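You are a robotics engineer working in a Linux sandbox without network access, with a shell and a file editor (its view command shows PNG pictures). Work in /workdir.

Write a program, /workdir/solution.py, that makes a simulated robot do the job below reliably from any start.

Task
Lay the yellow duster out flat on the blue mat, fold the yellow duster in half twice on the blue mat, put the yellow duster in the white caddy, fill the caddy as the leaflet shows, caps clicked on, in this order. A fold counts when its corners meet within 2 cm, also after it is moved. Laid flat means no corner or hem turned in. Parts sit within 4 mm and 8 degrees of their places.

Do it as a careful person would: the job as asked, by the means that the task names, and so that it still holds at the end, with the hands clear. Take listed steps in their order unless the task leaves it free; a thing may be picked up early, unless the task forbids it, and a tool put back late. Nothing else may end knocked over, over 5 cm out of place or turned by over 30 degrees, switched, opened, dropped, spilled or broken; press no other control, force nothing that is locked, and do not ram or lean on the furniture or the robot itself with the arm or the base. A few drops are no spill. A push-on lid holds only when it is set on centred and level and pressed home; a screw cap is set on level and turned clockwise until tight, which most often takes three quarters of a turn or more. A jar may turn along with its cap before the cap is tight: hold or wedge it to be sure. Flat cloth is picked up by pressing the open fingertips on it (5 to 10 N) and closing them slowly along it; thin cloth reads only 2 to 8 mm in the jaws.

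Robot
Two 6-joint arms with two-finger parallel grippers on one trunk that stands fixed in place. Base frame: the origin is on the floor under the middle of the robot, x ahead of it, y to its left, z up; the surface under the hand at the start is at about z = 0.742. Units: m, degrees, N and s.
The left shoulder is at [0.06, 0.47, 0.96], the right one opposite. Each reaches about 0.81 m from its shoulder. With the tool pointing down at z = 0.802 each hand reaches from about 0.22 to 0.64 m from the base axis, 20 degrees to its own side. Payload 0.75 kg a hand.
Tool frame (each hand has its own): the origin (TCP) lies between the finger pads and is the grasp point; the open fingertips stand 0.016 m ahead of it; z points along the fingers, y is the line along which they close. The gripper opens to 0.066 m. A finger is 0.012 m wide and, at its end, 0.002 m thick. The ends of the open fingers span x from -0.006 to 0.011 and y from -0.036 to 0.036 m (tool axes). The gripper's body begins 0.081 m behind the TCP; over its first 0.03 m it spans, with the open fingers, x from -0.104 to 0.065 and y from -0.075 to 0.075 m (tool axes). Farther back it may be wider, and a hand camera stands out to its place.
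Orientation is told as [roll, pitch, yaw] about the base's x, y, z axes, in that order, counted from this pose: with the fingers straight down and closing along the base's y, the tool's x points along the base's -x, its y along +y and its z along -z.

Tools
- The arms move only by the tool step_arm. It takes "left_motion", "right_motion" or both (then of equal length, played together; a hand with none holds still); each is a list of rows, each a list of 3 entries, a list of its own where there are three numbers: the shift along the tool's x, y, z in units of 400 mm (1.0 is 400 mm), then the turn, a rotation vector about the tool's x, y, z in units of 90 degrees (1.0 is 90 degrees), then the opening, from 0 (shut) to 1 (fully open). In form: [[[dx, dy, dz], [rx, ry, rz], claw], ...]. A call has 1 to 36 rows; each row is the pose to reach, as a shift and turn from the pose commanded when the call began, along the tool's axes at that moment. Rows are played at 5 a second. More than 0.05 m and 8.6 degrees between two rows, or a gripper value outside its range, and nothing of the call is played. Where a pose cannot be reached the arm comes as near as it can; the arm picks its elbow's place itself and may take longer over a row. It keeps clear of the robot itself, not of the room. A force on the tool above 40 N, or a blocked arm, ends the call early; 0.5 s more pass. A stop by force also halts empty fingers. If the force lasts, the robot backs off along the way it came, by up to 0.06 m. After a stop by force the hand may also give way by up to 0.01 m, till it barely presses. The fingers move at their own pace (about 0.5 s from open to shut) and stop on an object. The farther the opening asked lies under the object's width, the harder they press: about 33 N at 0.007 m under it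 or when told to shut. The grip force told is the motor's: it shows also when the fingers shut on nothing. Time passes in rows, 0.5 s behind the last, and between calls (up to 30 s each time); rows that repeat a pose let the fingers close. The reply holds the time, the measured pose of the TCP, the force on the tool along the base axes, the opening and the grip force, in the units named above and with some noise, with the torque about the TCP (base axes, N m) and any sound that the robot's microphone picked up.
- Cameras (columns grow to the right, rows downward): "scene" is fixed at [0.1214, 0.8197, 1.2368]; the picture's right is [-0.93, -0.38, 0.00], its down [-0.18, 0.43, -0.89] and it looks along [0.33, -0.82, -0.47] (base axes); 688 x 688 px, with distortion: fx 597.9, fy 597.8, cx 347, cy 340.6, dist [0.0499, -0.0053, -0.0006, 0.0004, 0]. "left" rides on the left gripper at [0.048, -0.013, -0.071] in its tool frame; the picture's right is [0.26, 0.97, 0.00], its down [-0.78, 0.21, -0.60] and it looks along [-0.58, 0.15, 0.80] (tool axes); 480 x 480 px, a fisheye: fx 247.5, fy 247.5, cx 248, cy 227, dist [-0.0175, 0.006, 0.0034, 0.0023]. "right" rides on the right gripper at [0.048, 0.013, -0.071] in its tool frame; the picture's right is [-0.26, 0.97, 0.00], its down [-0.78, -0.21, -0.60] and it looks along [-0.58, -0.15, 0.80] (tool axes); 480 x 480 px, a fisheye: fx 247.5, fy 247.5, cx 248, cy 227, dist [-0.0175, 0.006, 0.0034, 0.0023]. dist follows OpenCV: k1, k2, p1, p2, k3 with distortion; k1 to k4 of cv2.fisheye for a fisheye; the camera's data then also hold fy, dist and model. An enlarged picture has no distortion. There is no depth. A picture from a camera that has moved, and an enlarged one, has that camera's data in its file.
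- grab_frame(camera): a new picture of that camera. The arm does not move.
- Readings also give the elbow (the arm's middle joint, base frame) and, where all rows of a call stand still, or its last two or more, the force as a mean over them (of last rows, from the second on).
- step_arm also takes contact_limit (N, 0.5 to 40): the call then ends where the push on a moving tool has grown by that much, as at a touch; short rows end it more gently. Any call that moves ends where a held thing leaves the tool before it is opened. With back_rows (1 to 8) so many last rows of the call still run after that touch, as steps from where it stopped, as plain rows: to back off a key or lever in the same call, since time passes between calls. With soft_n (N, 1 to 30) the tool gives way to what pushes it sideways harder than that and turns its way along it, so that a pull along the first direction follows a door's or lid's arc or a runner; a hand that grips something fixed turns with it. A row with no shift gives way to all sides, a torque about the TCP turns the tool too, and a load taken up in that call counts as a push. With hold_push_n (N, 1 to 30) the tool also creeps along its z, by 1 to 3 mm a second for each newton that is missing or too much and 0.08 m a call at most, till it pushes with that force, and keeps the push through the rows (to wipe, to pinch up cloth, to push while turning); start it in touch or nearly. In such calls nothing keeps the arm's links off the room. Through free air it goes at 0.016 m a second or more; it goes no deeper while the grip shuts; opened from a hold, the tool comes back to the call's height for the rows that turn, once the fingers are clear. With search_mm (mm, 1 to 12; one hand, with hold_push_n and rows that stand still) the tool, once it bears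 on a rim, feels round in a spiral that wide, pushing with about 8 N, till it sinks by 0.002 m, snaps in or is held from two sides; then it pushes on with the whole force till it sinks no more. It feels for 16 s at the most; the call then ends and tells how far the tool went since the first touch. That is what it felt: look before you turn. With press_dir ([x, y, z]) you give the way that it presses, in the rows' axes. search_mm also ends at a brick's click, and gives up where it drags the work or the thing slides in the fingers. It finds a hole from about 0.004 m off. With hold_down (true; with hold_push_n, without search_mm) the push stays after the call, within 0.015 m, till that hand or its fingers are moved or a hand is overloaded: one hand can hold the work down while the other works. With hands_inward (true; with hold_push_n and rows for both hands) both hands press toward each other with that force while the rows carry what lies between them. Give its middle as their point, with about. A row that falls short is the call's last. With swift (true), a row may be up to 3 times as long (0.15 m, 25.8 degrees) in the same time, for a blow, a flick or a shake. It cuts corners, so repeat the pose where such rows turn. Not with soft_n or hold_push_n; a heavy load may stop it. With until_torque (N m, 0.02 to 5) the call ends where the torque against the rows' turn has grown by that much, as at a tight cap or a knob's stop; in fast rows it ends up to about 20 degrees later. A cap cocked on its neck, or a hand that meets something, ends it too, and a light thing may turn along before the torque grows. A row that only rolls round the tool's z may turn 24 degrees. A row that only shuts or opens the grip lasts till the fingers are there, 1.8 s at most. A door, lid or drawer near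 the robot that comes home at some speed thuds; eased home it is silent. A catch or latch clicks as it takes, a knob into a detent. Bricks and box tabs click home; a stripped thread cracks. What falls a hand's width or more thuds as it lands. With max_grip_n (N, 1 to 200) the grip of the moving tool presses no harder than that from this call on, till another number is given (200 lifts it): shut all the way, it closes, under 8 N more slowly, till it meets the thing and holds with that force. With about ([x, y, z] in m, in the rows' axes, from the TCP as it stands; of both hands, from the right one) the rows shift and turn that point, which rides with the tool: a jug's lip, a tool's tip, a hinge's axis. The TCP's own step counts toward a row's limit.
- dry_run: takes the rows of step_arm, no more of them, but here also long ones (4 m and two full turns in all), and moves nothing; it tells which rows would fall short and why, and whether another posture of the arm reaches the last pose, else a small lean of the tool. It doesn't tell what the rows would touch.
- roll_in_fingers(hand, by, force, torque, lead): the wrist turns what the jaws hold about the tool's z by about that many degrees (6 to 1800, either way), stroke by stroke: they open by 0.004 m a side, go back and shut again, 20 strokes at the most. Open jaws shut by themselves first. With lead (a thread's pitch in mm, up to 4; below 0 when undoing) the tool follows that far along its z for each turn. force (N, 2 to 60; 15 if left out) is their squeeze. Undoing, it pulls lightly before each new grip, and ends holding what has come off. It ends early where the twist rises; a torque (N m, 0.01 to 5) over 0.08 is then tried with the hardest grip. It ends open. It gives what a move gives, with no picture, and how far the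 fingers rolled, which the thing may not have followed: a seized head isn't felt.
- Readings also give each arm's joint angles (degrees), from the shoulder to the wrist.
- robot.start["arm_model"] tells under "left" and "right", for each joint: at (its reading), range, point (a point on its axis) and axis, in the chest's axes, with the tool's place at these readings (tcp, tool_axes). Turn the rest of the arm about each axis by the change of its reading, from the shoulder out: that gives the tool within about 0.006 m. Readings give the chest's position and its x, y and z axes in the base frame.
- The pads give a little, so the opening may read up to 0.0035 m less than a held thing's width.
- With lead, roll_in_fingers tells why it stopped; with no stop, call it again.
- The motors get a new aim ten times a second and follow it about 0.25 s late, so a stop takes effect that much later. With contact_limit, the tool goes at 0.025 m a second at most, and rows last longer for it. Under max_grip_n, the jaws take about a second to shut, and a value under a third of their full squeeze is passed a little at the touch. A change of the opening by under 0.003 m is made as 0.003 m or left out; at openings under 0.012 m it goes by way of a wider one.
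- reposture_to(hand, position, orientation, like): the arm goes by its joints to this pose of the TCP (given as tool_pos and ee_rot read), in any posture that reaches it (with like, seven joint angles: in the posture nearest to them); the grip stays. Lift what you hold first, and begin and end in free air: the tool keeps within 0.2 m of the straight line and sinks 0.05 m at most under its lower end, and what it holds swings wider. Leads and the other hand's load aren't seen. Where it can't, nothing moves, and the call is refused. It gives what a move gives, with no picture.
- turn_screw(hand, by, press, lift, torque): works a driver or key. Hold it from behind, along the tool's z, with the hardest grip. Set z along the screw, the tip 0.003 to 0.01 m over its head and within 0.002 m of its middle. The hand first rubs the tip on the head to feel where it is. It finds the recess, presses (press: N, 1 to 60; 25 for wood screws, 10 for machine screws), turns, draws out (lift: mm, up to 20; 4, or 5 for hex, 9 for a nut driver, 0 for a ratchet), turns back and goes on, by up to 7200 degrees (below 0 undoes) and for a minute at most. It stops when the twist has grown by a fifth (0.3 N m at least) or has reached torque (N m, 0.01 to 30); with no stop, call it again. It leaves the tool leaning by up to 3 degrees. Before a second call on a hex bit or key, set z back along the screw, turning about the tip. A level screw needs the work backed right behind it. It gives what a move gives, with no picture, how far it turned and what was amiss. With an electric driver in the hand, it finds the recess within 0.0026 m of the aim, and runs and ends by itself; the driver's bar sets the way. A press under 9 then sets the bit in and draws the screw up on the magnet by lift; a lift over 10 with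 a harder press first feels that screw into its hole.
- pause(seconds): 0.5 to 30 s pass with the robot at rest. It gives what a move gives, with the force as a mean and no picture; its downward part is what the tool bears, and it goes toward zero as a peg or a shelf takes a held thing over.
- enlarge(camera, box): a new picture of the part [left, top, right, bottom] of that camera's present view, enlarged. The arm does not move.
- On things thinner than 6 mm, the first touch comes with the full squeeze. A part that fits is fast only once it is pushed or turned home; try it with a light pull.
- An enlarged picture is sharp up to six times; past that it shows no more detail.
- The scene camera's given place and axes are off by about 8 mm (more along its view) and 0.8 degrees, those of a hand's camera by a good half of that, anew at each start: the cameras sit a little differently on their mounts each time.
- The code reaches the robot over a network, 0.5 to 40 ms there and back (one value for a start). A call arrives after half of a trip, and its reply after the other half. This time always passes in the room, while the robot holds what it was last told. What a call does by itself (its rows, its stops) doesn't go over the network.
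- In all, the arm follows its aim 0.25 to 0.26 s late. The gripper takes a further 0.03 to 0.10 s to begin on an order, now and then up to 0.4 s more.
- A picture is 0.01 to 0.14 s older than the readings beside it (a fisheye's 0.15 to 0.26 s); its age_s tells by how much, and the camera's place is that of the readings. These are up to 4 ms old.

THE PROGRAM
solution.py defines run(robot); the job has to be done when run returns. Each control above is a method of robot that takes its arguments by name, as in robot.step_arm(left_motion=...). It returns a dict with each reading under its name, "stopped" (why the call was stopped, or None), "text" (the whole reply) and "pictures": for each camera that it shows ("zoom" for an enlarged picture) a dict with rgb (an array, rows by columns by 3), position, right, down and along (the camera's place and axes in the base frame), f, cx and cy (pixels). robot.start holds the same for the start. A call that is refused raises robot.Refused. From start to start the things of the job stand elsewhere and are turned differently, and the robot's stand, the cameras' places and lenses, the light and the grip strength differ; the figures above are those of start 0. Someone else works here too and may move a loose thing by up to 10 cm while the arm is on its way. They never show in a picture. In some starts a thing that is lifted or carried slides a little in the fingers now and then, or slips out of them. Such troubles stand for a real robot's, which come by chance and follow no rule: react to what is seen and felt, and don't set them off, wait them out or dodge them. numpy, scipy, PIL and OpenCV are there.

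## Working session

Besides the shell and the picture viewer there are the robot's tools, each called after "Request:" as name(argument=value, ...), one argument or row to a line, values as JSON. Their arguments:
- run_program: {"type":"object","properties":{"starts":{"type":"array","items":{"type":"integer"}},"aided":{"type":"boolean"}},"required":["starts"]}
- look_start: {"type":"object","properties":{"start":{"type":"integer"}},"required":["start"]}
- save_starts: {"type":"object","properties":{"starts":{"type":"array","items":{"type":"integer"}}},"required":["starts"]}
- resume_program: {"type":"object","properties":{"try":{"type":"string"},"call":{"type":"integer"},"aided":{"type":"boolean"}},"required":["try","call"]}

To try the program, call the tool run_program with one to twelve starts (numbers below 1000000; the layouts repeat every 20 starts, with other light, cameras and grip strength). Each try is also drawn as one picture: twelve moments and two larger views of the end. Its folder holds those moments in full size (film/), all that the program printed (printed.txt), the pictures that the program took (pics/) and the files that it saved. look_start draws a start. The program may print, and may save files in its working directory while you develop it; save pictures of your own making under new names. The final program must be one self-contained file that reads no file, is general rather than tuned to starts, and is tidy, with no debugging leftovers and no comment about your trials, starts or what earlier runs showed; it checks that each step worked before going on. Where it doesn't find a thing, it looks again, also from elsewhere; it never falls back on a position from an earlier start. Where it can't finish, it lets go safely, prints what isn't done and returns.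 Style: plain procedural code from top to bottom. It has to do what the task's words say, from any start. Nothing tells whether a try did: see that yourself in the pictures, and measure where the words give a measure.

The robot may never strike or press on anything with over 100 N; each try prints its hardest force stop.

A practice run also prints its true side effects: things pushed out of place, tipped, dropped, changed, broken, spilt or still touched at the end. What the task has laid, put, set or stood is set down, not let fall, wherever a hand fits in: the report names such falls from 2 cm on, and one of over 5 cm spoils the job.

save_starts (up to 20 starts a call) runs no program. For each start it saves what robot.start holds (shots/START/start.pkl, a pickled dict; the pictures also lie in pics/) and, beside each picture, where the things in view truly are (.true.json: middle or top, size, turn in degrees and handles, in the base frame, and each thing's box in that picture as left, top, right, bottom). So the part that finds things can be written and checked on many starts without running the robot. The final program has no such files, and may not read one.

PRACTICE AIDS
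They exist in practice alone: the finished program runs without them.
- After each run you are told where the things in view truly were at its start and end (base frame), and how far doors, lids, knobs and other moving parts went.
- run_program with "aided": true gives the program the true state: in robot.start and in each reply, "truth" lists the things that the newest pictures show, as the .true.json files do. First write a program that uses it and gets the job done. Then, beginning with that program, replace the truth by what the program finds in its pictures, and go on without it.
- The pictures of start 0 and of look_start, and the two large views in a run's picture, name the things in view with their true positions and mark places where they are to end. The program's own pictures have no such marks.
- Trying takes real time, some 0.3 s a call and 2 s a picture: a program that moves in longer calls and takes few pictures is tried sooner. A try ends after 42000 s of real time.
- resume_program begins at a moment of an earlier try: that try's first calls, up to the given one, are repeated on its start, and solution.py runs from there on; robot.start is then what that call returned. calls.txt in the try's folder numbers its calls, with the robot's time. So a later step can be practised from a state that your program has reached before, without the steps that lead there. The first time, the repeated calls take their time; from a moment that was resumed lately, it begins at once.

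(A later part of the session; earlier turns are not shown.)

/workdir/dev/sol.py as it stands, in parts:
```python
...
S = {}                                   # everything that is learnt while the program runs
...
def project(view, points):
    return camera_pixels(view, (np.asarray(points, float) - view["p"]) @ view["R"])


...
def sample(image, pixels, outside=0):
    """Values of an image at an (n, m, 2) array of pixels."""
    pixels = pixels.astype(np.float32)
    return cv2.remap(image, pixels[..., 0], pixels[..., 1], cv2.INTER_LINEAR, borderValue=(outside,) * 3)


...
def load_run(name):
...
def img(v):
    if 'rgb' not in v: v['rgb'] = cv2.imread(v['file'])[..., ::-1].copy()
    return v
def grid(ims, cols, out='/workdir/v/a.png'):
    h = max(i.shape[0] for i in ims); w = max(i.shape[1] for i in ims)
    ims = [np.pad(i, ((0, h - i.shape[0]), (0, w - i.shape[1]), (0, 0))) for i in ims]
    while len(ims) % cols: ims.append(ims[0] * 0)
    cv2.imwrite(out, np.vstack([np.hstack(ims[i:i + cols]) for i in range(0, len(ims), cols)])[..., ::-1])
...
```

```bash
cd /workdir; cat src/g_clothsee.py src/h_clothdo.py
```

```text
# ---------------------------------------------------------------- seeing the duster

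SIDE_LENGTH = 0.307
CELL = 0.0015
PLAN = np.stack([*np.meshgrid(np.arange(0.15, 0.87, CELL), np.arange(-0.6, 0.68, CELL), indexing="ij")], -1)


def cloth_mask(view):
    h, s, v = hsv(view)
    sure = tidy((h > 40) & (h < 62) & (s > 0.5) & (v > 25), 2)
    return tidy((h > 38) & (h < 90) & (s > 0.25) & grow(sure, 8))


def bare_mask(view):
    """Where the mat, the table or the caddy is seen."""
    h, s, v = hsv(view)
    return ((h > 150) & (h < 250) & (s > 0.15) & (v > 50) & ((h > 196) | (s < 0.4))) | ((s < 0.3) & (v > 100))


def footprint(views, heights):
    """The cells of the plan over which, at one of the heights, some camera sees the duster and none sees past it."""
    masks = [(cloth_mask(view), bare_mask(view)) for view in views]
    found = np.zeros(PLAN.shape[:2], bool)
    for z in heights:
        points = np.dstack([PLAN, np.full(PLAN.shape[:2], MAT_Z + z)])
        seen, past = np.zeros_like(found), np.zeros_like(found)
        for view, (cloth, bare) in zip(views, masks):
            pixels = project(view, points)
            seen |= sample(cloth.astype(np.float32), pixels) > 0.5
            past |= sample((bare & ~cloth).astype(np.float32), pixels) > 0.5
        found |= seen & ~past
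    labels, count = ndimage.label(tidy(found, 2))
    sizes = np.bincount(labels.ravel())[1:]
    return ndimage.binary_fill_holes(labels == 1 + sizes.argmax()) if count and sizes.max() * CELL ** 2 > 0.004 else None


def outline_of(cells, spacing=0.002):
    """Evenly spaced points round a footprint, anticlockwise."""
    contour = max(cv2.findContours(cells.astype(np.uint8), cv2.RETR_EXTERNAL, cv2.CHAIN_APPROX_NONE)[0], key=len)[:, 0]
    points = ndimage.gaussian_filter1d(PLAN[contour[:, 1], contour[:, 0]], 1.0, axis=0, mode="wrap")
    if cv2.contourArea(points.astype(np.float32), True) < 0:
        points = points[::-1]
    points = np.vstack([points, points[:1]])
    along = np.r_[0, np.cumsum(norm(np.diff(points, axis=0)))]
    marks = np.arange(0, along[-1], spacing)
    return np.c_[np.interp(marks, along, points[:, 0]), np.interp(marks, along, points[:, 1])]


def cross(a, b):
    return a[..., 0] * b[..., 1] - a[..., 1] * b[..., 0]


def inner_angles(outline, span):
    ahead, behind = np.roll(outline, -span, 0) - outline, np.roll(outline, span, 0) - outline
    return np.degrees(np.arctan2(cross(ahead, behind), (ahead * behind).sum(1))) % 360


def straight_run(points):
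    """How far a string of points goes on straight from its first."""
    for count in range(8, len(points), 2):
        if np.abs(cross(points[:count] - points[0], unit(points[count] - points[0]))).max() > 0.003 + 0.00004 * count:
            break
    return norm(points[count] - points[0])


def outline_tips(outline):
    """The outline's convex vertices: place, inward direction, angle, bluntness and the lengths of their sides."""
    angles = inner_angles(outline, 10)
    found = []
    for i in np.flatnonzero((angles < 140) & (angles == ndimage.minimum_filter1d(angles, 21, mode="wrap"))):
        ahead = np.roll(outline, -i, 0)
        behind = np.roll(ahead[::-1], 1, 0)
        a, b = unit(ahead[13] - ahead[3]), unit(behind[13] - behind[3])
        angle = np.degrees(np.arctan2(cross(a, b), a @ b))
        meeting = ahead[3] + a * cross(behind[3] - ahead[3], b) / (cross(a, b) + 1e-9)
        found.append(dict(at=outline[i], inward=unit(unit(ahead[12] - ahead[0]) + unit(behind[12] - behind[0])), angle=angle,
                          blunt=min(norm(outline - meeting).min(), 0.03), index=i,
                          sides=(straight_run(ahead[:180]), straight_run(behind[:180]))))
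    return found


def survey_pose(hand, centre, height=1.13):
    heading = bearing(hand, centre)
    out = min(0.46, norm(centre[:2] - S["shoulder"][hand][:2]) - 0.13)
    return at_height(S["shoulder"][hand][:2] + out * direction(heading), height), facing(heading, 8), JAW


def box_round(centre, half, top=MAT_Z):
    return np.array([[centre[0] + a * half, centre[1] + b * half, z] for a in (-1, 0, 1) for b in (-1, 0, 1) for z in (MAT_Z, top)])


def quad_of(outline):
    """The four corners of a roughly rectangular outline, anticlockwise, and those of the least rectangle round it."""
    box = cv2.boxPoints(cv2.minAreaRect((outline * 1000).astype(np.float32))).astype(float) / 1000
    box = box if cross(box[1] - box[0], box[2] - box[1]) > 0 else box[::-1]
    outward = unit(box - np.roll(box, 1, 0)) + unit(box - np.roll(box, -1, 0))
    return np.array([sharpened(outline, i) for i in (outline @ outward.T).argmax(0)]), box


def sharpened(outline, index):
    """Where the two sides of a rounded vertex meet."""
    ahead = np.roll(outline, -index, 0)
    behind = np.roll(ahead[::-1], 1, 0)
    (p, a), (q, b) = [(side[5:12].mean(0), unit(side[14:22].mean(0) - side[5:12].mean(0))) for side in (ahead, behind)]
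    shift = p + a * cross(q - p, b) / (cross(a, b) + 1e-9) - outline[index]
    return outline[index] + shift * min(1, 0.008 / norm(shift))


def describe_cloth(views, heights=(0.002, 0.012, 0.024)):
    cells = footprint(views, heights)
    if cells is None:
        return None
    outline = outline_of(cells)
    corners, box = quad_of(outline)
    return dict(views=views, cells=cells, outline=outline, tips=outline_tips(outline), centre=PLAN[cells].mean(0),
                area=cells.sum() * CELL ** 2, corners=corners, box=box)


def survey(centre, half=0.25):
    """Look down on the duster with all three cameras."""
    travel({hand: survey_pose(hand, centre) for hand in HANDS}, hold=1)
    views = [look(camera, box_round(centre, half)) for camera in HANDS]
    look("scene", box_round(centre, half))  #DBG
    return describe_cloth(views)


# ---------------------------------------------------------------- handling the duster

V = dict(grip=None, turn=0, short=0.0)  #DBG


def tips_at(xy, z, R, opening):
    return tcp_for(at_height(xy, z), R), R, opening


def yaw_of(R):
    """The heading of a tool, apart from its lean."""
    axis = np.cross(R[:, 2], -UP)
    upright = rotvec(unit(axis) * np.arccos(np.clip(-R[2, 2], -1, 1))) @ R
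    return angle_of(-upright[:, 0])


def pinch_options(hand, xy, ridge, opening, strict=1.0, wish=None, low=(0, 0)):
    """Poses for a pinch at xy whose ridge runs about along a heading, as (cost, pose), the cheapest first.

    The fingers catch best when they lean. The finger on the side that low points to is set lower by so many degrees."""
    options, room = [], obstacles()
    toward = bearing(hand, xy)
    for off in np.r_[-90:270:15, -7.5, 7.5]:
        heading = toward + wrap(ridge + off - toward)
        roll = np.radians(np.dot(low, direction(heading - 90)))
        least = least_tilt(hand, [at_height(xy, MAT_Z + 0.01), at_height(xy, MAT_Z + 0.06)], heading, margin=0.006)
        for tilt in [] if least is None else sorted({max(least, tilt) for tilt in (0, 12, 18, 24, 27, 30, 36, 42)}):
            lift = 0.0055 * np.sin(np.radians(tilt)) + opening / 2 * abs(roll) - 0.001
            goal = tips_at(xy, MAT_Z + lift, rotvec(roll * at_height(direction(heading), 0)) @ facing(heading, tilt), opening)
            clear = min(gap(hand_balls(*raised(goal, z)), room) for z in (0, 0.04))
            if clear > 0.004 and reachable(hand, *goal[:2]):
                cost = strict * (wrap(off, 180) / 25) ** 2 + ((tilt - 18) / (40 if tilt > 18 else 14)) ** 2 + max(0, 1 - clear / 0.02)
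                options.append((cost + (wrap(heading - (toward if wish is None else wish)) / 90) ** 2, goal))
    return sorted(options, key=lambda option: option[0])


def corner_options(hand, at, inward, inset=0.022, strict=1.0, wish=None, wider=0.0):
    """The fingers straddle the corner and fold it along its bisector, from which it springs flat again."""
    return pinch_options(hand, at + inset * inward, angle_of(inward), 2 * inset - 0.004 + wider, strict, wish)


def pair_poses(options):
    """The cheapest pair of a left and a right option that keeps the arms apart, as (cost, poses), or None."""
    balls = {hand: [arm_balls(hand, *goal) for _, goal in options[hand][:60]] for hand in HANDS}
    pairs = sorted((options["left"][i][0] + options["right"][j][0], i, j)
                   for i in range(len(balls["left"])) for j in range(len(balls["right"])))
    for cost, i, j in pairs:
        if gap(balls["left"][i], balls["right"][j]) > 0.016:
            return cost, {"left": options["left"][i][1], "right": options["right"][j][1]}
    return None


def pressed(hand, goal, force):
    """The pose to aim at so that the fingertips bear on goal with a force, and do not skid outward."""
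    outward = goal[0][:2] - S["shoulder"][hand][:2]
    skid = 0.02 * max(0, norm(outward) - 0.45) * unit(outward)
    return goal[0] - at_height(skid, force * give(hand, *goal[:2])), *goal[1:]


def nip(goals):
    """From just above, press the fingertips down and draw them together."""
    hands = list(goals)
    settle(hands, 0.002, 1)
    f0 = {h: S['reply'][h + '_force'][2] for h in hands}  #DBG
    if not move({h: pressed(h, goal, 6) for h, goal in goals.items()}, step=0.008):
        f1 = {h: S['reply'][h + '_force'][2] for h in hands}; t0 = S['reply']['t']  #DBG
        for _ in range(3):
            set_jaws({h: 0.0 for h in hands}, hold=1, max_grip_n=V['grip'])
            dbg('pinched', round(S['reply']['t'] - t0, 1), *[(h[0], round(f1[h] - f0[h], 1), width(h), S['reply'][h + '_grip_force']) for h in hands])  #DBG
            if all(width(h) < 0.0008 or S["reply"][h + "_grip_force"] > 0.7 * V['grip'] for h in hands):
                break


def pinch(goals, order=None):
    """Pinch up the duster, with all hands at once or in an order. Tells whether every hand has cloth."""
    travel({h: [raised(goal, 0.05), raised(goal, 0.02), raised(goal, 0.011)] for h, goal in goals.items()})
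    for hands in [[h] for h in order] if order else [list(goals)]:
        nip({h: goals[h] for h in hands})
        missed = [h for h in hands if not has_cloth(h)]
        if missed:
            move({h: (goals[h][0] + 0.02 * UP,) for h in missed}, step=0.02)
            set_jaws({h: goals[h][2] for h in missed})
            move({h: raised(goals[h], 0.011) for h in missed}, step=0.02)
            nip({h: goals[h] for h in missed})
    if all(has_cloth(h) for h in goals):
        move({h: (goal[0] + 0.025 * UP,) for h, goal in goals.items()}, step=0.02)
    dbg('lifted', *[(h[0], width(h), S['reply'][h + '_grip_force']) for h in goals])  #DBG
    return all(has_cloth(h) for h in goals)


def has_cloth(hand):
    return 0.0008 < width(hand) < 0.02


def let_go(hands, opening=0.045):
    """Open the fingers and lift them off."""
    set_jaws({h: opening for h in hands})
    move({h: (S["aim"][h][0] - 0.02 * S["aim"][h][1][:, 2] + 0.035 * UP,) for h in hands}, step=0.03)


def holding(hand, xy, height, yaw, lean=10, swing=0.0):
    """A pose with the shut fingertips at xy, so high over the mat, leaning as nearly so far as the reach allows.

    It leans away from the shoulder, or with swing that much more toward the tool's own heading."""
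    toward = bearing(hand, xy) + swing * wrap(yaw - bearing(hand, xy), 180)
    steepest = None
    for tilt in sorted(np.arange(0, 66, 2.5), key=lambda tilt: abs(tilt - lean)):
        goal = tips_at(xy, MAT_Z + height, facing(toward, tilt, np.clip(wrap(yaw - toward), -150, 150)), 0.0)
        body = hand_balls(goal[0], goal[1], 0.045)
        if steepest is None or (body[:, 2] - body[:, 3])[body[:, 3] > 0.02].min() > MAT_Z + 0.006:
            if reachable(hand, goal[0], goal[1], 0.008):
                return goal
            steepest = goal if steepest is None or goal[1][2, 2] > steepest[1][2, 2] else steepest
    if swing > 0:
        return holding(hand, xy, height, yaw, lean, swing - 0.25)
    if norm(xy - S["shoulder"][hand][:2]) < 0.5:
        steepest = tips_at(xy, MAT_Z + height, facing(toward, 0, np.clip(wrap(yaw - toward), -150, 150)), 0.0)
    p = pulled_in(hand, steepest[0], steepest[1], 0)
    if norm(p - steepest[0]) > 0.004: dbg('short', hand, np.round(xy, 3), round(height, 3), norm(p - steepest[0]).round(3))  #DBG
    return p, steepest[1], 0.0


def carry(ways, step=0.04, **options):
    """Take the fingertips through waypoints (xy, height, yaw), leaning the hands apart as far as needed."""
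    for lean, swing in ((10, 0), (20, 0), (30, 0), (30, 1), (35, 1), (40, 1), (40, 0.5), (45, 1)):
        poses = {hand: [holding(hand, *point, lean, swing) for point in way] for hand, way in ways.items()}
        if way_gap(poses) > 0.015:
            break
    if lean > 10: dbg('lean', lean, swing, way_gap(poses).round(3))  #DBG
    return move(poses, step=step, **options)


def grip_of(hand):
    """Where the fingertips are meant to be, and the tool's heading."""
    p, R, _ = S["aim"][hand]
    return (p + R @ TIP)[:2], yaw_of(R)


def line_ways(marks):
    """Waypoints for two hands that hold a line.

    A mark is the line's middle, height, heading (right to left) and length, and how far the hands turn toward each other."""
    (left, left_yaw), (right, right_yaw) = grip_of("left"), grip_of("right")
    first = angle_of(left - right)
    return {hand: [(np.asarray(middle) + SIDE[hand] * span / 2 * direction(heading), height, yaw + wrap(heading - first) - SIDE[hand] * turn)
                   for middle, height, heading, span, turn in marks] for hand, yaw in zip(HANDS, (left_yaw, right_yaw))}


def hang_up(middle, height, heading, slack=0.0, turn=0):
    """Lift the held line, turn it and take it to a place."""
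    left, right = grip_of("left")[0], grip_of("right")[0]
    start, first = (left + right) / 2, angle_of(left - right)
    return carry(line_ways([(start + t * (middle - start), h * height, first + t * wrap(heading - first), norm(left - right) - slack, t * turn)
                            for t, h in ((0, 0.4), (0.15, 0.75), (0.4, 1), (0.7, 1), (1, 1))]))


def held_span():
    return norm(grip_of("left")[0] - grip_of("right")[0])


def work_centre():
    """Where the middle of the flat duster is to lie: on the mat, and in reach of both hands."""
    slack = MAT_HALF - SIDE_LENGTH / 2 - 0.02
    return S["mat"][:2] + np.clip([0.45, 0.0] - S["mat"][:2], -slack, slack)


def drag_out(hand):
    """Let the duster hang from one hand, then draw it down along the mat's diagonal."""
    side, centre = SIDE[hand], work_centre()
    start = np.array([max(centre[0] - 0.17, S["mat"][0] - 0.2), centre[1] - side * 0.16])
    for reach in np.arange(0.16, 0.0, -0.02):
        end = centre + [0.15, side * reach]
        if room_gap(holding(hand, end, 0.02, bearing(hand, end))) > 0.03:
            break
    here, yaw = grip_of(hand)
    other = {OTHER[hand]: [rest_pose(OTHER[hand])] * 3}
    move({hand: [holding(hand, here, h, yaw + t * wrap(bearing(hand, here) - yaw), 35 * t) for h, t in ((0.15, 0.2), (0.3, 0.6), (0.5, 1))], **other})
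    move({hand: holding(hand, start, 0.44, bearing(hand, start), 35)}, hold=2)
    points = [(start + t * (end - start), h) for t, h in ((0.4, 0.24), (0.85, 0.05), (1, 0.022))]
    carry({hand: [(xy, h, bearing(hand, xy)) for xy, h in points]})
    let_go([hand])


def stretch(most):
    """Draw the hands apart till the duster is taut between them. Returns their distance then."""
    def apart(by, **options):
        return move({h: (S["aim"][h][0] + [0, SIDE[h] * by / 2, 0],) for h in HANDS}, **options)

    apart(0.016, step=0.004)
    if most > held_span() and apart(most - held_span(), step=0.005, contact_limit=5):
        dbg('taut', held_span(), *[(width(h), S['reply'][h + '_force']) for h in HANDS])  #DBG
        for hand in HANDS:
            find_track(hand)
        return held_span() - 0.006
    return held_span()


def lay_down(start, end, height, span, turn=0):
    """Draw the hanging duster down from start to end, the held line across the way and clear of what stands about."""
    left, right = grip_of("left")[0], grip_of("right")[0]
    heading = angle_of(left - right)
    aside = 0.5 * np.sign(S["mat"][1] - end[1] - 0.01) * direction(heading)
    for slack in np.arange(0, max(0.001, span - 0.28), 0.02):
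        marks = [(start + t * (end - start) + t * slack * aside, max(0.022, h * height), heading, span - min(1, 1.3 * t) * slack, turn * t ** 4)
                 for t, h in ((0.05, 0.88), (0.45, 0.46), (0.86, 0.11), (1, 0))]
        ways = line_ways(marks)
        if min(room_gap(holding(hand, *point)) for hand in HANDS for point in ways[hand][2:]) > 0.025:
            break
    carry(ways, step=0.035)
    dbg('laid', round(slack, 2), *[(width(h), (miss(h) * 1000).round(1).tolist()) for h in HANDS])  #DBG
    let_go(HANDS)


def spread_away():
    """Lift the duster by two points and lay it down away from the robot."""
    centre = work_centre()
    near = np.array([max(0.27, centre[0] - 0.21), centre[1]])
    hang_up(near, 0.33, 90, 0.02)
    span = stretch(0.39)
    lay_down(near, centre + [0.15 if span < 0.33 else 0.12, 0], 0.33, span)


def spread_toward():
    """Lift the duster by its near corners and lay it down toward the robot."""
    centre = work_centre()
    far = np.array([min(centre[0] + 0.21, 0.69), centre[1]])
    span = SIDE_LENGTH - V['inset'] * 2 ** 0.5 - V['slack']
    hang_up(far, 0.32, 90, held_span() - span, V['turn'])
    lay_down(far, centre - [span / 2, 0], 0.32, span, -V['turn'])
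```

```bash
cd /workdir; cat src/i_unfold.py src/j_fold.py dev/devtools.py dev/e6.py dev/e7.py
```

```text
# ---------------------------------------------------------------- laying the duster out


def best_single(cloth, hands):
    """The hand and pose with which to take the duster by its likeliest corner, or None."""
    choices = []
    for tip in cloth["tips"]:
        for hand in hands:
            for cost, goal in corner_options(hand, tip["at"], tip["inward"], strict=0.3)[:1]:
                choices.append((tip["corner"] - 0.05 * cost, hand, goal))
    return max(choices, key=lambda choice: choice[0])[1:] if choices else None


def best_pair(cloth):
    """Poses with which to take the duster by the two tips that promise to open it best, and the tips; or None."""
    pairs = []
    for left in cloth["tips"]:
        for right in cloth["tips"]:
            line = left["at"] - right["at"]
            if norm(line) > 0.15 and abs(wrap(angle_of(line) - 90)) < 110:
                pairs.append((promise(cloth, left, right), wrap(angle_of(line) - 90), left, right))
    best = None
    for worth, skew, left, right in sorted(pairs, key=lambda pair: -pair[0]):
        if best is not None and worth < best[0]:
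            break
        found = pair_poses({h: corner_options(h, tip["at"], tip["inward"], strict=0.1 + 0.9 * (tip["blunt"] < 0.004), wish=skew - SIDE[h] * 35)
                            for h, tip in zip(HANDS, (left, right))})
        if found and (best is None or worth - 0.02 * found[0] > best[0]):
            best = worth - 0.02 * found[0], found[1], (left, right)
    return best and best[1:]


def look_at_heap(centre):
    views = [look("scene", box_round(centre, 0.2, 0.82))]
    for shift in ([0.06, 0.05], [0.0, -0.12]):
        p = at_height(centre + shift, 1.02)
        travel({"left": (p, facing(bearing("left", p)), JAW)}, hold=1)
        views.insert(0, look("left", box_round(centre, 0.16)))
    return describe_cloth(views)


# ---------------------------------------------------------------- folding the duster and putting it away


def by_nearness(corners):
    """Near left, near right, far left and far right corner."""
    turns = [np.roll(corners, -i, 0) for i in range(4)]
    near_left, near_right, far_right, far_left = max(turns, key=lambda c: unit(c[2] + c[3] - c[0] - c[1])[0])
    return {"left": near_left, "right": near_right}, {"left": far_left, "right": far_right}


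def near_corner_poses(cloth, inset, wider=0.0):
    near, far = by_nearness(cloth["corners"])
    inward = {h: unit(unit(far[h] - near[h]) + unit(near[OTHER[h]] - near[h])) for h in HANDS}
    found = pair_poses({h: corner_options(h, near[h], inward[h], inset, 3, None, wider) for h in HANDS})
    return found and found[1]


def first_fold(cloth):
    """Lift the duster by the middles of its sides, so that it falls in half, and lay it down lengthwise."""
    near, far = by_nearness(cloth["corners"])
    middles = {h: (near[h] + far[h]) / 2 for h in HANDS}
    across = unit(middles["left"] - middles["right"])
    outer = "right" if S["mat"][0] < 0.54 or S["mat"][1] < 0.05 else "left"
    side, S["ridge"] = SIDE[outer], outer
    found = pair_poses({h: pinch_options(h, middles[h] - SIDE[h] * 0.013 * across, angle_of(across), V['mid'], 20, side * 90) for h in HANDS})
    if not found or not pinch(found[1]):
        return False
    x = S["mat"][0] - MAT_HALF[0] + 0.015 + SIDE_LENGTH / 2
    end = np.array([x, S["mat"][1] + np.clip(side * 0.085 - S["mat"][1], 0.025 - MAT_HALF[1], MAT_HALF[1] - 0.025)])
    start = end - [max(0, x - 0.48), side * 0.19]
    span = held_span()
    hang_up(start, 0.17, 90 - side * 90)
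    tcloth('hang')  #DBG
    lay_down(start, end, 0.17, span)
    return True


def hem_at(hand, near, out):
    """Where the duster ends, on the line through a point, as a hand that hovers there sees it."""
    view = look(hand, box_round(near, 0.035))
    line = near + np.arange(0.03, -0.03, -0.0005)[:, None] * out
    seen = sample(cloth_mask(view).astype(np.float32), project(view, np.c_[line, np.full(len(line), MAT_Z + 0.001)])[None])[0]
    return line[np.argmax(seen > 0.5)]


def second_fold(cloth):
    """Lift the strip by its middle, so that it falls in half, and lay it down toward the robot."""
    near, far = by_nearness(cloth["corners"])
    closed, loose = S["ridge"], OTHER[S["ridge"]]
    middles = {h: (near[h] + far[h]) / 2 for h in HANDS}
    out = unit(middles[loose] - middles[closed])
    goal = pinch_options(loose, middles[loose] - (0.015 + V['back']) * out, angle_of(out), V['m_open'], 20)[0][1]
    goal = (goal[0] + at_height(V['back'] * out, 0), *goal[1:]); dbg('push', yaw_of(goal[1]), goal[1][2, 2])
    hover = raised((goal[0] - at_height(0.01 * out, 0), *goal[1:]), 0.05)
    travel({loose: hover}, hold=1)
    edge = hem_at(loose, middles[loose], out); dbg('edge', edge, middles[loose]); tcloth()
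    if V['back']:
        move({loose: raised(goal, 0.012)}, step=0.02); settle([loose], 0.002, 1)
        down = pressed(loose, raised(goal, 0.002), 2)
        move({loose: down}, step=0.008)
        move({loose: (down[0] - at_height(V['back'] * out, 0),)}, step=0.005); dbg('dragged', miss(loose))
        move({loose: [(S['aim'][loose][0] + 0.02 * UP,), hover]}, step=0.02, hold=1)
        edge = hem_at(loose, middles[loose], out); dbg('edge', edge); tcloth()
    found = pair_poses({closed: pinch_options(closed, middles[closed] + V['c_in'] * out, angle_of(out), V['c_open'], 20),
                        loose: [o for o in pinch_options(loose, edge - V['m_in'] * out, angle_of(out), V['m_open'], 20) if -o[1][1][2, 2] < 0.92]})
    dbg('poses', *[(round(np.degrees(np.arccos(-g[1][2, 2]))), round(yaw_of(g[1]))) for g in found[1].values()])  #DBG
    if not pinch(found[1], V['order'] and [closed, loose][::V['order']]):
        return False
    move({h: (S['aim'][h][0] + 0.025 * UP,) for h in HANDS}, step=0.02, hold=1); look(loose, box_round(middles[loose], 0.06)); tcloth('both')  #DBG
    span = held_span() - V['slack2']
    middle = (grip_of("left")[0] + grip_of("right")[0]) / 2
    end = np.array([max(S["mat"][0] - MAT_HALF[0] + 0.028, 0.32), cloth["centre"][1]])
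    start = end + [V['drag'], 0]
    carry(line_ways([(middle, 0.11, 90, span, 0), ((middle + start) / 2, 0.17, 90, span, 0), (start, 0.17, 90, span, 0)]), step=0.025, hold=2)
    look('scene', box_round(start, 0.12, 0.95)); tcloth('hang')  #DBG
    carry(line_ways([(start + t * (end - start), h, 90, span, 0) for t, h in ((0.08, 0.145), (0.35, 0.10), (0.6, 0.055), (0.8, 0.03), (1, 0.022))]), step=0.025, hold=1)
    look('scene', box_round(end + [0.07, 0], 0.12, 0.85)); tcloth('down')  #DBG
    let_go(HANDS)
    return True


def put_away(cloth, stack):
    """Take the folded duster up by its four corners and lay it in the tray."""
    corners, centre = cloth["corners"], cloth["centre"]
    travel({"left": rest_pose("left")})
    at = corners[norm(corners - stack).argmin()]
    options = corner_options("right", at, unit(centre - at), V['inset3'], 3, None, JAW - 2 * V['inset3'] + 0.004)
    dbg('poses', *[(round(np.degrees(np.arccos(-g[1][2, 2]))), round(yaw_of(g[1]))) for _, g in options[:1]])  #DBG
    if not options or not pinch({"right": options[0][1]}):
        return False
    tcloth('lifted')  #DBG
    here, yaw = grip_of("right")
    turn = wrap(S["caddy"][2] + 45 - angle_of(at - centre), 90)
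    out, tray = direction(angle_of(at - centre) + turn), caddy_point([0, 0])
    start, end = tray - (norm(at - centre) + 0.003) * out, tray + norm(here - centre) * out
    length = norm(end - start)
    carry({"right": [(here + 0.4 * (centre - here), 0.5 * length, yaw), (centre, length + 0.06, yaw), (start, length + 0.06, yaw + turn)]}, hold=2)
    tcloth('over'); look('scene', box_round(start, 0.15, 1.0))  #DBG
    carry({"right": [(start + t * (end - start), max(0.03, h * length), yaw + turn) for t, h in ((0, 1.08), (0.15, 0.85), (0.6, 0.42), (1, 0))]}, step=0.025)
    let_go(["right"])
    return True

# ================= development only =================
import os, pickle, time, json, traceback
np.set_printoptions(precision=4, suppress=True, linewidth=170)
DEV = dict(log=[], t0=time.time(), n=0)
def dbg(*a):
    with open('dbg.txt', 'a') as f:
        print('[%d %.0fs]' % (DEV['n'], S['reply']['t'] if 'reply' in S else 0), *a, file=f)
def start_no():
    return int(os.getcwd().split('start')[-1].split('_')[0])
class Spy:
    def __init__(s, robot): s.r = robot; s.start = robot.start; s.Refused = robot.Refused
    def __getattr__(s, name):
        def call(**kw):
            r = getattr(s.r, name)(**kw)
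            DEV['n'] += 1
            if r.get('truth'): DEV['truth'] = {**DEV.get('truth', {}), **{t['name'] + ('2' if t['name'] == 'white caddy' and 'centre' in t else ''): t for t in r['truth']}}
            e = {k: v for k, v in r.items() if k not in ('pictures',)}
            e.update(n=DEV['n'], wall=time.time() - DEV['t0'], call=name, kw=kw, aim=dict(S.get('aim', {})), command=dict(S.get('command', {})))
            DEV['log'].append(e)
            if r.get('stopped'): dbg('STOP', r['stopped'])
            for k in r:
                if 'sound' in k or 'heard' in k: dbg('SOUND', k, r[k])
            return r
        return call
def truth(name): return DEV['truth'][name]
_look = look
def look(camera, around=None):
    v = _look(camera, around)
    v['n'] = DEV['n']
    DEV['log'][-1]['view'] = {k: x for k, x in v.items() if k != 'rgb'}
    DEV['log'][-1]['view']['_live'] = v if 'mat' not in S else None
    return v
def state(): return {k: v for k, v in S.items() if k != 'robot'}
def checkpoint(name):
    pickle.dump((DEV['n'], state()), open('ck_%s.pkl' % name, 'wb')); dbg('CHECKPOINT', name, DEV['n'])
def restore(robot, path):
    n, st = pickle.load(open(path, 'rb')); S.clear(); S.update(st); S['robot'] = robot; DEV['n'] = n; S.setdefault('adrift', set())
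def dev_run(robot, body):
    spy = Spy(robot)
    DEV['truth'] = {t['name'] + ('2' if t['name'] == 'white caddy' and 'centre' in t else ''): t for t in robot.start.get('truth') or []}
    try: body(spy)
    except Exception:
        dbg(traceback.format_exc()); print(traceback.format_exc()[-400:])
    finally:
        for e in DEV['log']:
            if 'view' in e:
                live = e['view'].pop('_live')
                if live is not None: e['view'].update(p=live['p'], R=live['R'])
        dbg('wall', round(time.time() - DEV['t0']))
        pickle.dump((DEV['log'], state()), open('log.pkl', 'wb'))
def to_mine(p):
    t = truth('blue mat')['top']; p = np.array(p, float)
    return (p - [t[0], t[1], 0]) @ turn_z(S['mat'][2]).T + [S['mat'][0], S['mat'][1], 0]
def true_corners(): return to_mine(truth('yellow duster')['own_corners'])
def tcloth(tag=''):
    d = truth('yellow duster'); dbg(tag, 'open', d['lies_open'], 'top', d['top_z'], true_corners().round(3).tolist())
def load_run(name):
    import glob
    d = glob.glob('/workdir/runs/' + name)[0]
    log, st = pickle.load(open(d + '/log.pkl', 'rb')); S.clear(); S.update(st); S.setdefault('adrift', set())
    files = [f for f in sorted(glob.glob(d + '/pics/*.png'), key=lambda f: int(os.path.basename(f).split('_')[0])) if not os.path.basename(f).startswith('000')]
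    es = [e for e in log if 'view' in e]
    files = files[len(files) - len(es):] if len(files) > len(es) else files
    for e, f in zip(es, files): e['view']['file'] = f; e['view']['truth'] = e.get('truth')
    return log, [e['view'] for e in es]
def img(v):
    if 'rgb' not in v: v['rgb'] = cv2.imread(v['file'])[..., ::-1].copy()
    return v
def grid(ims, cols, out='/workdir/v/a.png'):
    h = max(i.shape[0] for i in ims); w = max(i.shape[1] for i in ims)
    ims = [np.pad(i, ((0, h - i.shape[0]), (0, w - i.shape[1]), (0, 0))) for i in ims]
    while len(ims) % cols: ims.append(ims[0] * 0)
    cv2.imwrite(out, np.vstack([np.hstack(ims[i:i + cols]) for i in range(0, len(ims), cols)])[..., ::-1])
def true_parts():
    for n, t in [('bottle', 'screen mist bottle'), ('tube', 'swab tube'), ('brush', 'lens brush'), ('blower', 'air blower'), ('bottle cap', 'bottle cap'), ('tube cap', 'tube cap')]:
        if t in DEV['truth']: S['parts'][n] = at_height(to_mine(truth(t)['centre']), 0.74)
    m = truth('blue mat')['top']; S['caddy'] = np.r_[to_mine([m[0] - .047, m[1] - .335, 0])[:2], S['mat'][2]]
def plan_image(cloth, marks=(), half=0.25, n=330, centre=None):
    c = cloth['centre'] if centre is None else centre
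    xs = c[0] + np.linspace(half, -half, n); ys = c[1] + np.linspace(half, -half, n)
    P = np.stack([*np.meshgrid(xs, ys, indexing='ij'), np.full((n, n), MAT_Z)], -1)
    ims = [sample(v['rgb'], project(v, P)) for v in cloth['views'][:2]]
    im = np.ascontiguousarray(np.where((ims[0].max(2) < 0.6 * ims[-1].max(2))[..., None], ims[-1], ims[0]))
    px = lambda p: (int(round((c[1] + half - p[1]) / (2 * half) * (n - 1))), int(round((c[0] + half - p[0]) / (2 * half) * (n - 1))))
    for p in cloth['outline'][::3]: cv2.circle(im, px(p), 0, (255, 0, 0), -1)
    for i, t in enumerate(cloth['tips']): cv2.putText(im, str(i), px(t['at'] - 0.015 * t['inward'] + [-.005, .005]), 0, 0.4, (255, 255, 255), 1)
    for p in cloth.get('true', []): cv2.circle(im, px(p), 4, (255, 0, 255) if p[2] > 0.752 else (0, 0, 0), 1)
    for p in marks: cv2.drawMarker(im, px(p), (0, 255, 0), cv2.MARKER_CROSS, 9, 2)
    return im
def snap(cloth, marks=(), tag=''):
    if 'yellow duster' in DEV.get('truth', {}) and DEV['log'][-1].get('truth') is not None:
        cloth['true'] = true_corners(); cloth['open'] = truth('yellow duster')['lies_open']
    im = plan_image(cloth, marks)
    cv2.putText(im, '%d n%d %s open %s' % (start_no(), DEV['n'], tag, cloth.get('open')), (3, 12), 0, 0.42, (255, 255, 255), 1)
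    cv2.imwrite('snap_%04d.png' % DEV['n'], im[..., ::-1])
    pickle.dump({**{k: x for k, x in cloth.items() if k not in ('views', 'cells')}, 'tag': tag, 'marks': marks,
                 'views': [v['n'] for v in cloth['views']]}, open('cloth_%04d.pkl' % DEV['n'], 'wb'))
def oracle(cloth):
    C=true_corners()
    for t in cloth['tips']:
        d=norm(C[:,:2]-t['at']); t['which']=d.argmin(); t['corner']=float(d.min()<0.022)*(1-8*d.min())+0.1*np.exp(-((t['angle']-80)/40)**2)
def promise(cloth,a,b):
    d=norm(a['at']-b['at']); k=(a['which']-b['which'])%4
    if min(a['corner'],b['corner'])>0.5 and k: return a['corner']*b['corner']*(0.5 if k==2 else 1)
    return (a['corner']+0.3)*(b['corner']+0.3)*min(d/0.3,1.2)*0.5
def marks(goals): return [g[0]+g[1]@TIP for g in goals.values()]
def gaps():
    C=true_corners(); return np.round([norm(C[i]-C[j])*1000 for i,j in ((0,1),(1,2),(2,3),(3,0),(0,2),(1,3))]).tolist()
def body(robot):
    k=start_no()//100
    V.update(grip=[15,20][k//6%2],turn=[45,0,45][k%3],inset=[0.017,0.022][k%2],slack=[0.008,0.016][k//2%2],mid=0.045,second='two' if k%4==3 else 'hang',
             skew=[0,0,35,0][k%4],roll=[4,2,4,0][k%4],outside=0.006,put=['edge','stack','closed'][k%3])
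    begin(robot); calibrate(); true_parts(); checkpoint('cal'); m=S['mat']; dbg(V)
    centre=m[:2]+[-0.135,0.34]
    for attempt in range(2):
        cloth=look_at_heap(centre); oracle(cloth)
        hand,goal=best_single(cloth,['left']); snap(cloth,marks({hand:goal}),'heap')
        if pinch({hand:goal}): break
        let_go([hand])
    drag_out(hand)
    flat=False; finals=0
    for i in range(8):
        cloth=survey(work_centre()); oracle(cloth); checkpoint('s%d'%i); op=truth('yellow duster')['lies_open']
        dbg('area',round(cloth['area']/0.09,3),op,gaps())
        flat=op>[0.95,0.95,0.92,0.88,0.88][min(finals,4)] and min(gaps())>[292,292,285,270,270][min(finals,4)]
        if flat or i==7: break
        near=by_nearness(cloth['corners'])[0]
        clean=all(norm(true_corners()[:,:2]-c).min()<0.012 for c in near.values()) and abs(norm(near['left']-near['right'])-0.30)<0.025 and op>0.7
        goals=near_corner_poses(cloth,V['inset'],0.004*(i%3)) if clean else None
        if not goals: clean=False; goals=(best_pair(cloth) or [None])[0]
        snap(cloth,marks(goals) if goals else (),'final' if clean else 'pair')
        if goals is None:
            hand,goal=best_single(cloth,HANDS); travel({OTHER[hand]:rest_pose(OTHER[hand])}); pinch({hand:goal}); drag_out(hand); continue
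        if not pinch(goals): let_go(HANDS); continue
        if clean: spread_toward(); finals+=1
        else: spread_away()
    snap(cloth,(),'flat' if flat else 'end')
    if not flat: return
    def attempt(step,tag,*a):
        nonlocal cloth
        for _ in range(2):
            ok=step(cloth,*a)
            if not ok: let_go(HANDS)
            cloth=survey(work_centre()); snap(cloth,(),tag+str(ok)); dbg(tag,ok,gaps()); checkpoint(tag)
            if ok: return True
    if not attempt(first_fold,'FOLD1') or not attempt(second_fold,'FOLD2'): return
    if not put_away(cloth,true_corners().mean(0)[:2]): let_go(['right']); return
    c=S['caddy'][:2]; travel({'right':survey_pose('right',c,1.05)},hold=1)
    snap(describe_cloth([look('right',box_round(c,0.2))]),(),'caddy'); dbg('CADDY',gaps())
def gaps():
    C=true_corners(); return np.round([norm(C[i]-C[j])*1000 for i,j in ((0,1),(1,2),(2,3),(3,0),(0,2),(1,3))]).tolist()
def body(robot):
    restore(robot,'/workdir/runs/010_start403/ck_FOLD1.pkl'); take_readings(robot.start)
    V.update(grip=18,c_in=0.022,c_open=0.034,back=0.033,m_in=0.015,m_open=0.04,slack2=0.003,inset3=0.025,drag=0.24,order=0)
    m=S['mat']; views=[look(c,box_round(work_centre(),0.25)) for c in HANDS]; cloth=describe_cloth(views); snap(cloth,(),'strip'); dbg(cloth['corners'].round(3).tolist())
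    ok=second_fold(cloth)
    if not ok: let_go(HANDS)
    cloth=survey(work_centre()); look('scene',box_round(cloth['centre'],0.1)); snap(cloth,(),'F2'); dbg('F2',ok,gaps()); tcloth(); checkpoint('f2'); print(gaps())
    if not ok or max(gaps())>22: return
    if not put_away(cloth,true_corners().mean(0)[:2]): let_go(['right']); return
    c=S['caddy'][:2]; travel({'right':survey_pose('right',c,1.05)},hold=1)
    snap(describe_cloth([look('right',box_round(c,0.2))]),(),'caddy'); dbg('CADDY',gaps()); tcloth(); print(gaps())
```

```bash
cd /workdir; ls runs | tr '\n' ' '; ls shots/0 shots/0/pics; cat shots/0/pics/*scene*.true.json | head -c 3500; cat dev/mock.py dev/pm.py snaps.py
```

```text
002_start0 003_start0 003_start1 003_start4 003_start8 004_start0 004_start14 004_start3 005_start0 005_start2 005_start4 005_start9 006_start0 006_start1 006_start12 006_start4 006_start8 006_start9 007_start4 008_start4 009_start0 009_start101 009_start1013 009_start1103 009_start204 009_start309 009_start402 009_start507 009_start606 009_start708 009_start810 009_start911 010_start101 010_start1019 010_start1115 010_start212 010_start300 010_start4 010_start403 010_start505 010_start606 010_start707 010_start814 010_start917 011_start403 012_start403 013_start403 014_start403 015_start403 016_start403 017_start403 018_start403 019_start403 020_start403 021_start403 022_start403 023_start403 024_start403 025_start403 026_start403 shots/0:
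pics
start.pkl

shots/0/pics:
000_left.json
000_left.png
000_left.true.json
000_right.json
000_right.png
000_right.true.json
000_scene.json
000_scene.png
000_scene.true.json
{"time_s": 0.0, "things": [{"name": "yellow duster", "centre": [0.327, 0.369, 0.758], "corners": [[0.435, 0.328, 0.741], [0.406, 0.43, 0.759], [0.258, 0.451, 0.763], [0.257, 0.298, 0.748]], "top_z": 0.805, "own_corners": [[0.385, 0.414, 0.741], [0.435, 0.328, 0.741], [0.224, 0.361, 0.745], [0.305, 0.459, 0.746]], "lies_open": 0.26, "box": [234, 460, 421, 588]}, {"name": "blue mat", "top": [0.466, 0.01, 0.742], "size": [0.426, 0.436], "yaw": -90.0}, {"name": "white caddy", "top": [0.419, -0.325, 0.745], "size": [0.204, 0.204], "yaw": -90.0}, {"name": "screen mist bottle", "centre": [0.575, 0.375, 0.79], "size": [0.032, 0.032, 0.101], "yaw": 123.0, "tilt": 0, "foot_top_z": [0.74, 0.841], "box": [118, 402, 156, 481]}, {"name": "swab tube", "centre": [0.727, 0.25, 0.781], "size": [0.026, 0.026, 0.082], "yaw": -96.0, "tilt": 0, "foot_top_z": [0.74, 0.822], "box": [94, 345, 123, 401]}, {"name": "lens brush", "centre": [0.638, 0.394, 0.783], "size": [0.022, 0.022, 0.086], "yaw": -24.0, "tilt": 0, "foot_top_z": [0.74, 0.826], "box": [67, 410, 99, 474]}, {"name": "air blower", "centre": [0.509, 0.355, 0.797], "size": [0.044, 0.044, 0.115], "yaw": -179.0, "tilt": 0, "foot_top_z": [0.74, 0.855], "box": [172, 396, 215, 486]}, {"name": "bottle cap", "centre": [0.666, 0.273, 0.755], "size": [0.027, 0.027, 0.03], "yaw": -170.0, "tilt": 0, "foot_top_z": [0.74, 0.769], "box": [124, 390, 147, 416]}, {"name": "tube cap", "centre": [0.523, 0.292, 0.747], "size": [0.027, 0.027, 0.015], "yaw": -34.0, "tilt": 0, "foot_top_z": [0.74, 0.755], "box": [208, 428, 226, 449]}, {"name": "white caddy", "centre": [0.456, -0.325, 0.755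], "size": [0.216, 0.29, 0.03], "yaw": -90.0, "tilt": 0, "foot_top_z": [0.74, 0.77], "box": [319, 248, 481, 312]}]}# kinematic stand-in for checking code paths offline: python3 dev/mock.py
import sys; sys.path.insert(0,'/workdir/dev')
import sol
from sol import *
def mock(mat):
    log,vs=load_run('006_start4'); S['mat']=np.array([*mat,0.]); S['caddy']=S['mat']+[-.047,-.335,0]; S['parts']={}
    for h in HANDS: S['offset'][h]*=0
    def send(rows,**o):
        n=len(next(iter(rows.values()))); S['reply']['t']+=0.5+0.2*n
        for i in range(n):
            for h,r in rows.items():
                p,R,op=r[i]; q=inverse(h,p,R,S['joints'][h]); q=q+sag(h,q)-FRICTION*S['lead'][h]
                if np.abs(q-S['joints'][h]).max()>0.6: print('   JUMP',h,np.degrees(S['joints'][h]).round(),np.degrees(q).round())
                S['joints'][h]=q; S['command'][h]=(p,R); S['reply'][h+'_grip_width']=max(op,0.002); S['reply'][h+'_grip_force']=30
                if norm(forward(h,inverse(h,p,R))[0]-p)>0.002: print('   UNREACH',h,p)
            g=arms_gap(*[(*pose(h),width(h)) for h in HANDS]); S['ming']=min(S.get('ming',1),g)
    global pinch
    if not hasattr(sol,'_p'): sol._p=sol.pinch
    def pinch(g): print('  ',[(h[0],int(np.degrees(np.arccos(-v[1][2,2]))),int(yaw_of(v[1])),round(np.degrees(v[1][2,1]))) for h,v in g.items()]); return sol._p(g)
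    sol.pinch=pinch; sol.send=send; sol.look=lambda *a:None; sol.tcloth=lambda *a:None
    sol.dbg=lambda *a: print('  ',*a) if a[0] in('short','lean','put') else None
def fake(corners):
    c=np.array(corners,float); return dict(corners=c,centre=c.mean(0))
def rect(c,a,b): return fake([c+[-a,b],c+[-a,-b],c+[a,-b],c+[a,b]])
def step(name,f,*a):
    travel({h:survey_pose(h,work_centre()) for h in HANDS}); t=S['reply']['t']; S['ming']=1
    r=f(*a); print(name,bool(r),'t %.1f gap %.3f'%(S['reply']['t']-t,S['ming']))
if __name__=='__main__':
  V.update(turn=45,mid=0.045,grip=15,inset=0.017,slack=0.008,skew=0,roll=4,outside=0.006)
  for mat in [(.466,-.09),(.466,.01),(.466,.11),(.516,.01),(.566,.11),(.566,-.04)]:
    mock(mat); print('MAT',mat); c=work_centre(); sq=rect(c,.15,.15)
    step('away',lambda:pinch(near_corner_poses(sq,.022)) and (spread_away() or 1))
    step('toward',lambda:pinch(near_corner_poses(sq,.017)) and (spread_toward() or 1))
    step('fold1',first_fold,sq); y=grip_of('left')[0][1]; s=np.sign(y); x=mat[0]-.218+.165
    for V['second'],V['skew'] in (('two',0),('hang',0),('hang',35)): step('fold2'+V['second'],second_fold,rect(np.array([x,y-s*.072]),.15,.072))
    x=max(mat[0]-.218+.03,.35)
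    for V['put'] in ('stack','closed','edge'): step('put'+V['put'],put_away,rect(np.array([x+.075,y-s*.072]),.075,.072),np.array([x+.15,y-s*.145]))
import sys,glob,cv2,numpy as np,os
# pm.py RUN size cols [first last]: montage of a run's enlarged pictures and snaps
d=glob.glob('/workdir/runs/'+sys.argv[1])[0]; n=int(sys.argv[2]); c=int(sys.argv[3])
fs=sorted(glob.glob(d+'/pics/*_zoom.png'),key=lambda f:int(os.path.basename(f).split('_')[0]))
if len(sys.argv)>4: fs=[fs[int(i)] for i in sys.argv[4].split(',') if int(i)<len(fs)]
if len(sys.argv)<6: fs+=sorted(glob.glob(d+'/snap_*.png'))[1:]
ims=[cv2.resize(cv2.imread(f),(n,n),interpolation=cv2.INTER_AREA) for f in fs]
while len(ims)%c: ims.append(ims[0]*0)
cv2.imwrite('/workdir/v/a.png',np.vstack([np.hstack(ims[i:i+c]) for i in range(0,len(ims),c)]))
import sys,glob,cv2,numpy as np
# snaps.py RUNGLOB [size] [first] [last]: one row of plan snapshots for each start
ds=sorted(glob.glob('/workdir/runs/'+sys.argv[1]),key=lambda d:(d.split('/')[-1][:3],int(d.split('start')[-1].split('_')[0])))
n=int(sys.argv[2]) if len(sys.argv)>2 else 260
a=int(sys.argv[3]) if len(sys.argv)>3 else 0; b=int(sys.argv[4]) if len(sys.argv)>4 else 99
rows=[[cv2.resize(cv2.imread(f),(n,n),interpolation=cv2.INTER_AREA) for f in sorted(glob.glob(d+'/snap_*.png'))[a:b]] for d in ds]
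rows=[r for r in rows if r]
w=max(len(r) for r in rows); k=max(1,1700//(w*n))
rows=[np.hstack(r+[np.zeros((n,n,3),np.uint8)]*(w-len(r))) for r in rows]
while len(rows)%k: rows.append(rows[0]*0)
cv2.imwrite('/workdir/v/a.png',np.vstack([np.hstack(rows[i:i+k]) for i in range(0,len(rows),k)]))
```

```bash
cd /workdir; ls runs/026_start403/pics | tail -5; cat > dev/p1.py <<'E'
import sys; sys.path.insert(0,'/workdir/dev')
from sol import *
log,vs=load_run('026_start403')
v=img(vs[-1]); print(v['file'],v['p'],S['mat'],S['caddy'])
ims=[cv2.resize(v['rgb'],(800,800),interpolation=cv2.INTER_CUBIC)]
n=800;c=S['caddy'][:2]+[0.04,0];half=0.2
xs = c[0] + np.linspace(half, -half, n); ys = c[1] + np.linspace(half, -half, n)
P = np.stack([*np.meshgrid(xs, ys, indexing='ij'), np.full((n, n), 0.77)], -1)
ims.append(sample(v['rgb'],project(v,P)))
grid(ims,2)
E
python3 dev/p1.py
```

```text
185_zoom.png
193_zoom.json
193_zoom.png
198_zoom.json
198_zoom.png
/workdir/runs/026_start403/pics/198_zoom.png [ 0.3369 -0.3986  1.1129] [ 0.5588 -0.0412  0.1649] [ 0.5128 -0.3763  0.1649]
```

View /workdir/v/a.png

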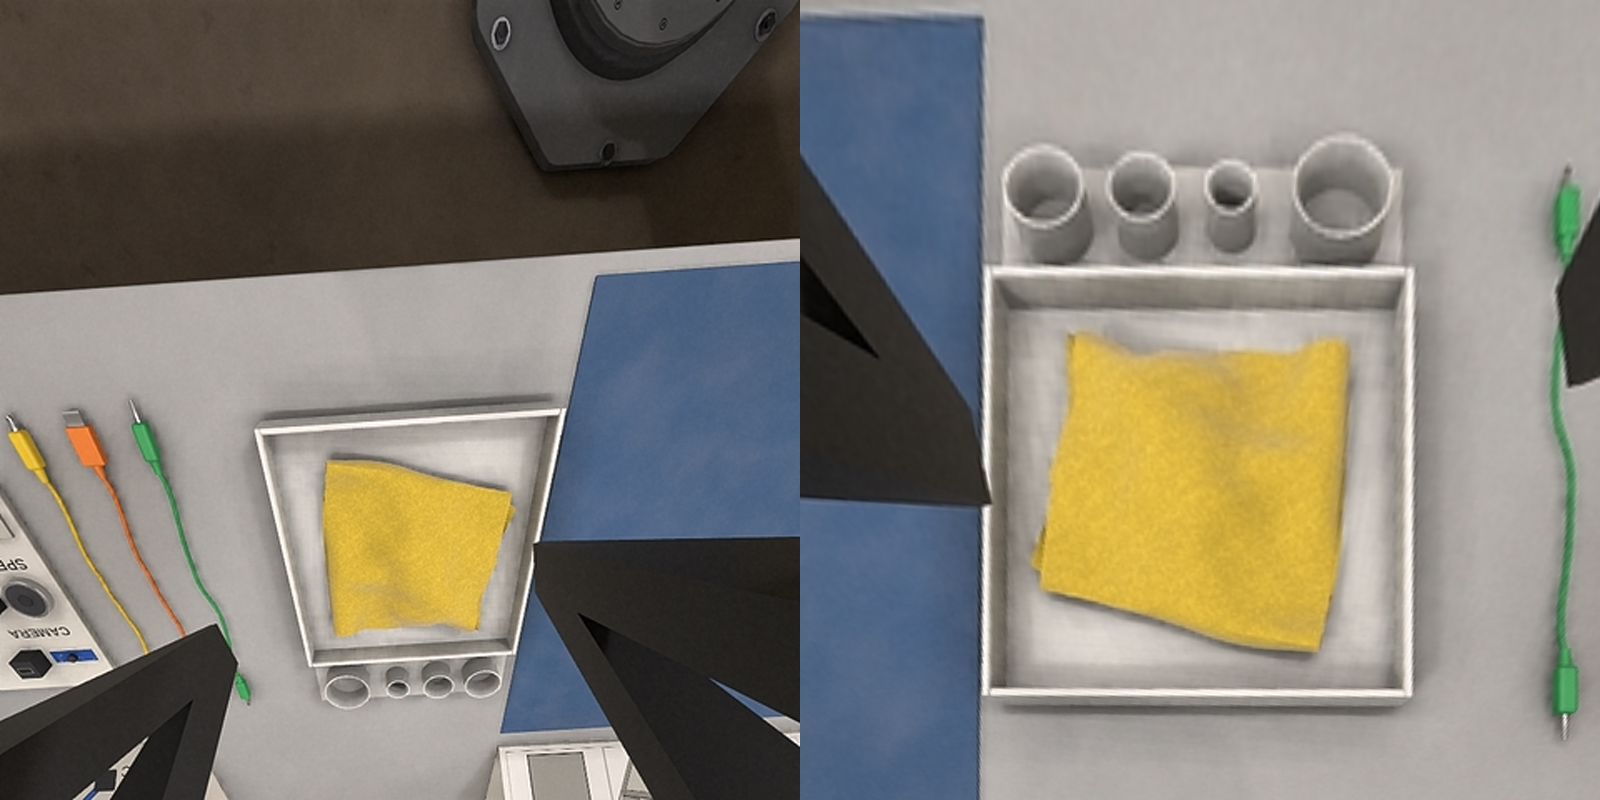

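```bash
cd /workdir; ls v; ls runs/002_start0/pics | head -50; ls pics | head
```

```text
a.png
a1.png
a2.png
p.txt
sc0.png
sc1.png
sc2.png
sc3.png
000_left.json
000_left.png
000_right.json
000_right.png
000_scene.json
000_scene.png
001_zoom.json
001_zoom.png
002_zoom.json
002_zoom.png
003_zoom.json
003_zoom.png
004_zoom.json
004_zoom.png
005_zoom.json
005_zoom.png
006_zoom.json
006_zoom.png
007_zoom.json
007_zoom.png
008_zoom.json
008_zoom.png
010_left.json
010_left.png
011_zoom.json
011_zoom.png
```

```bash
cd /workdir; python3 dev/pm.py '002_start0' 520 3 0,1,2,3,4,5,6,7,8 x
```

```text
(no output)
```

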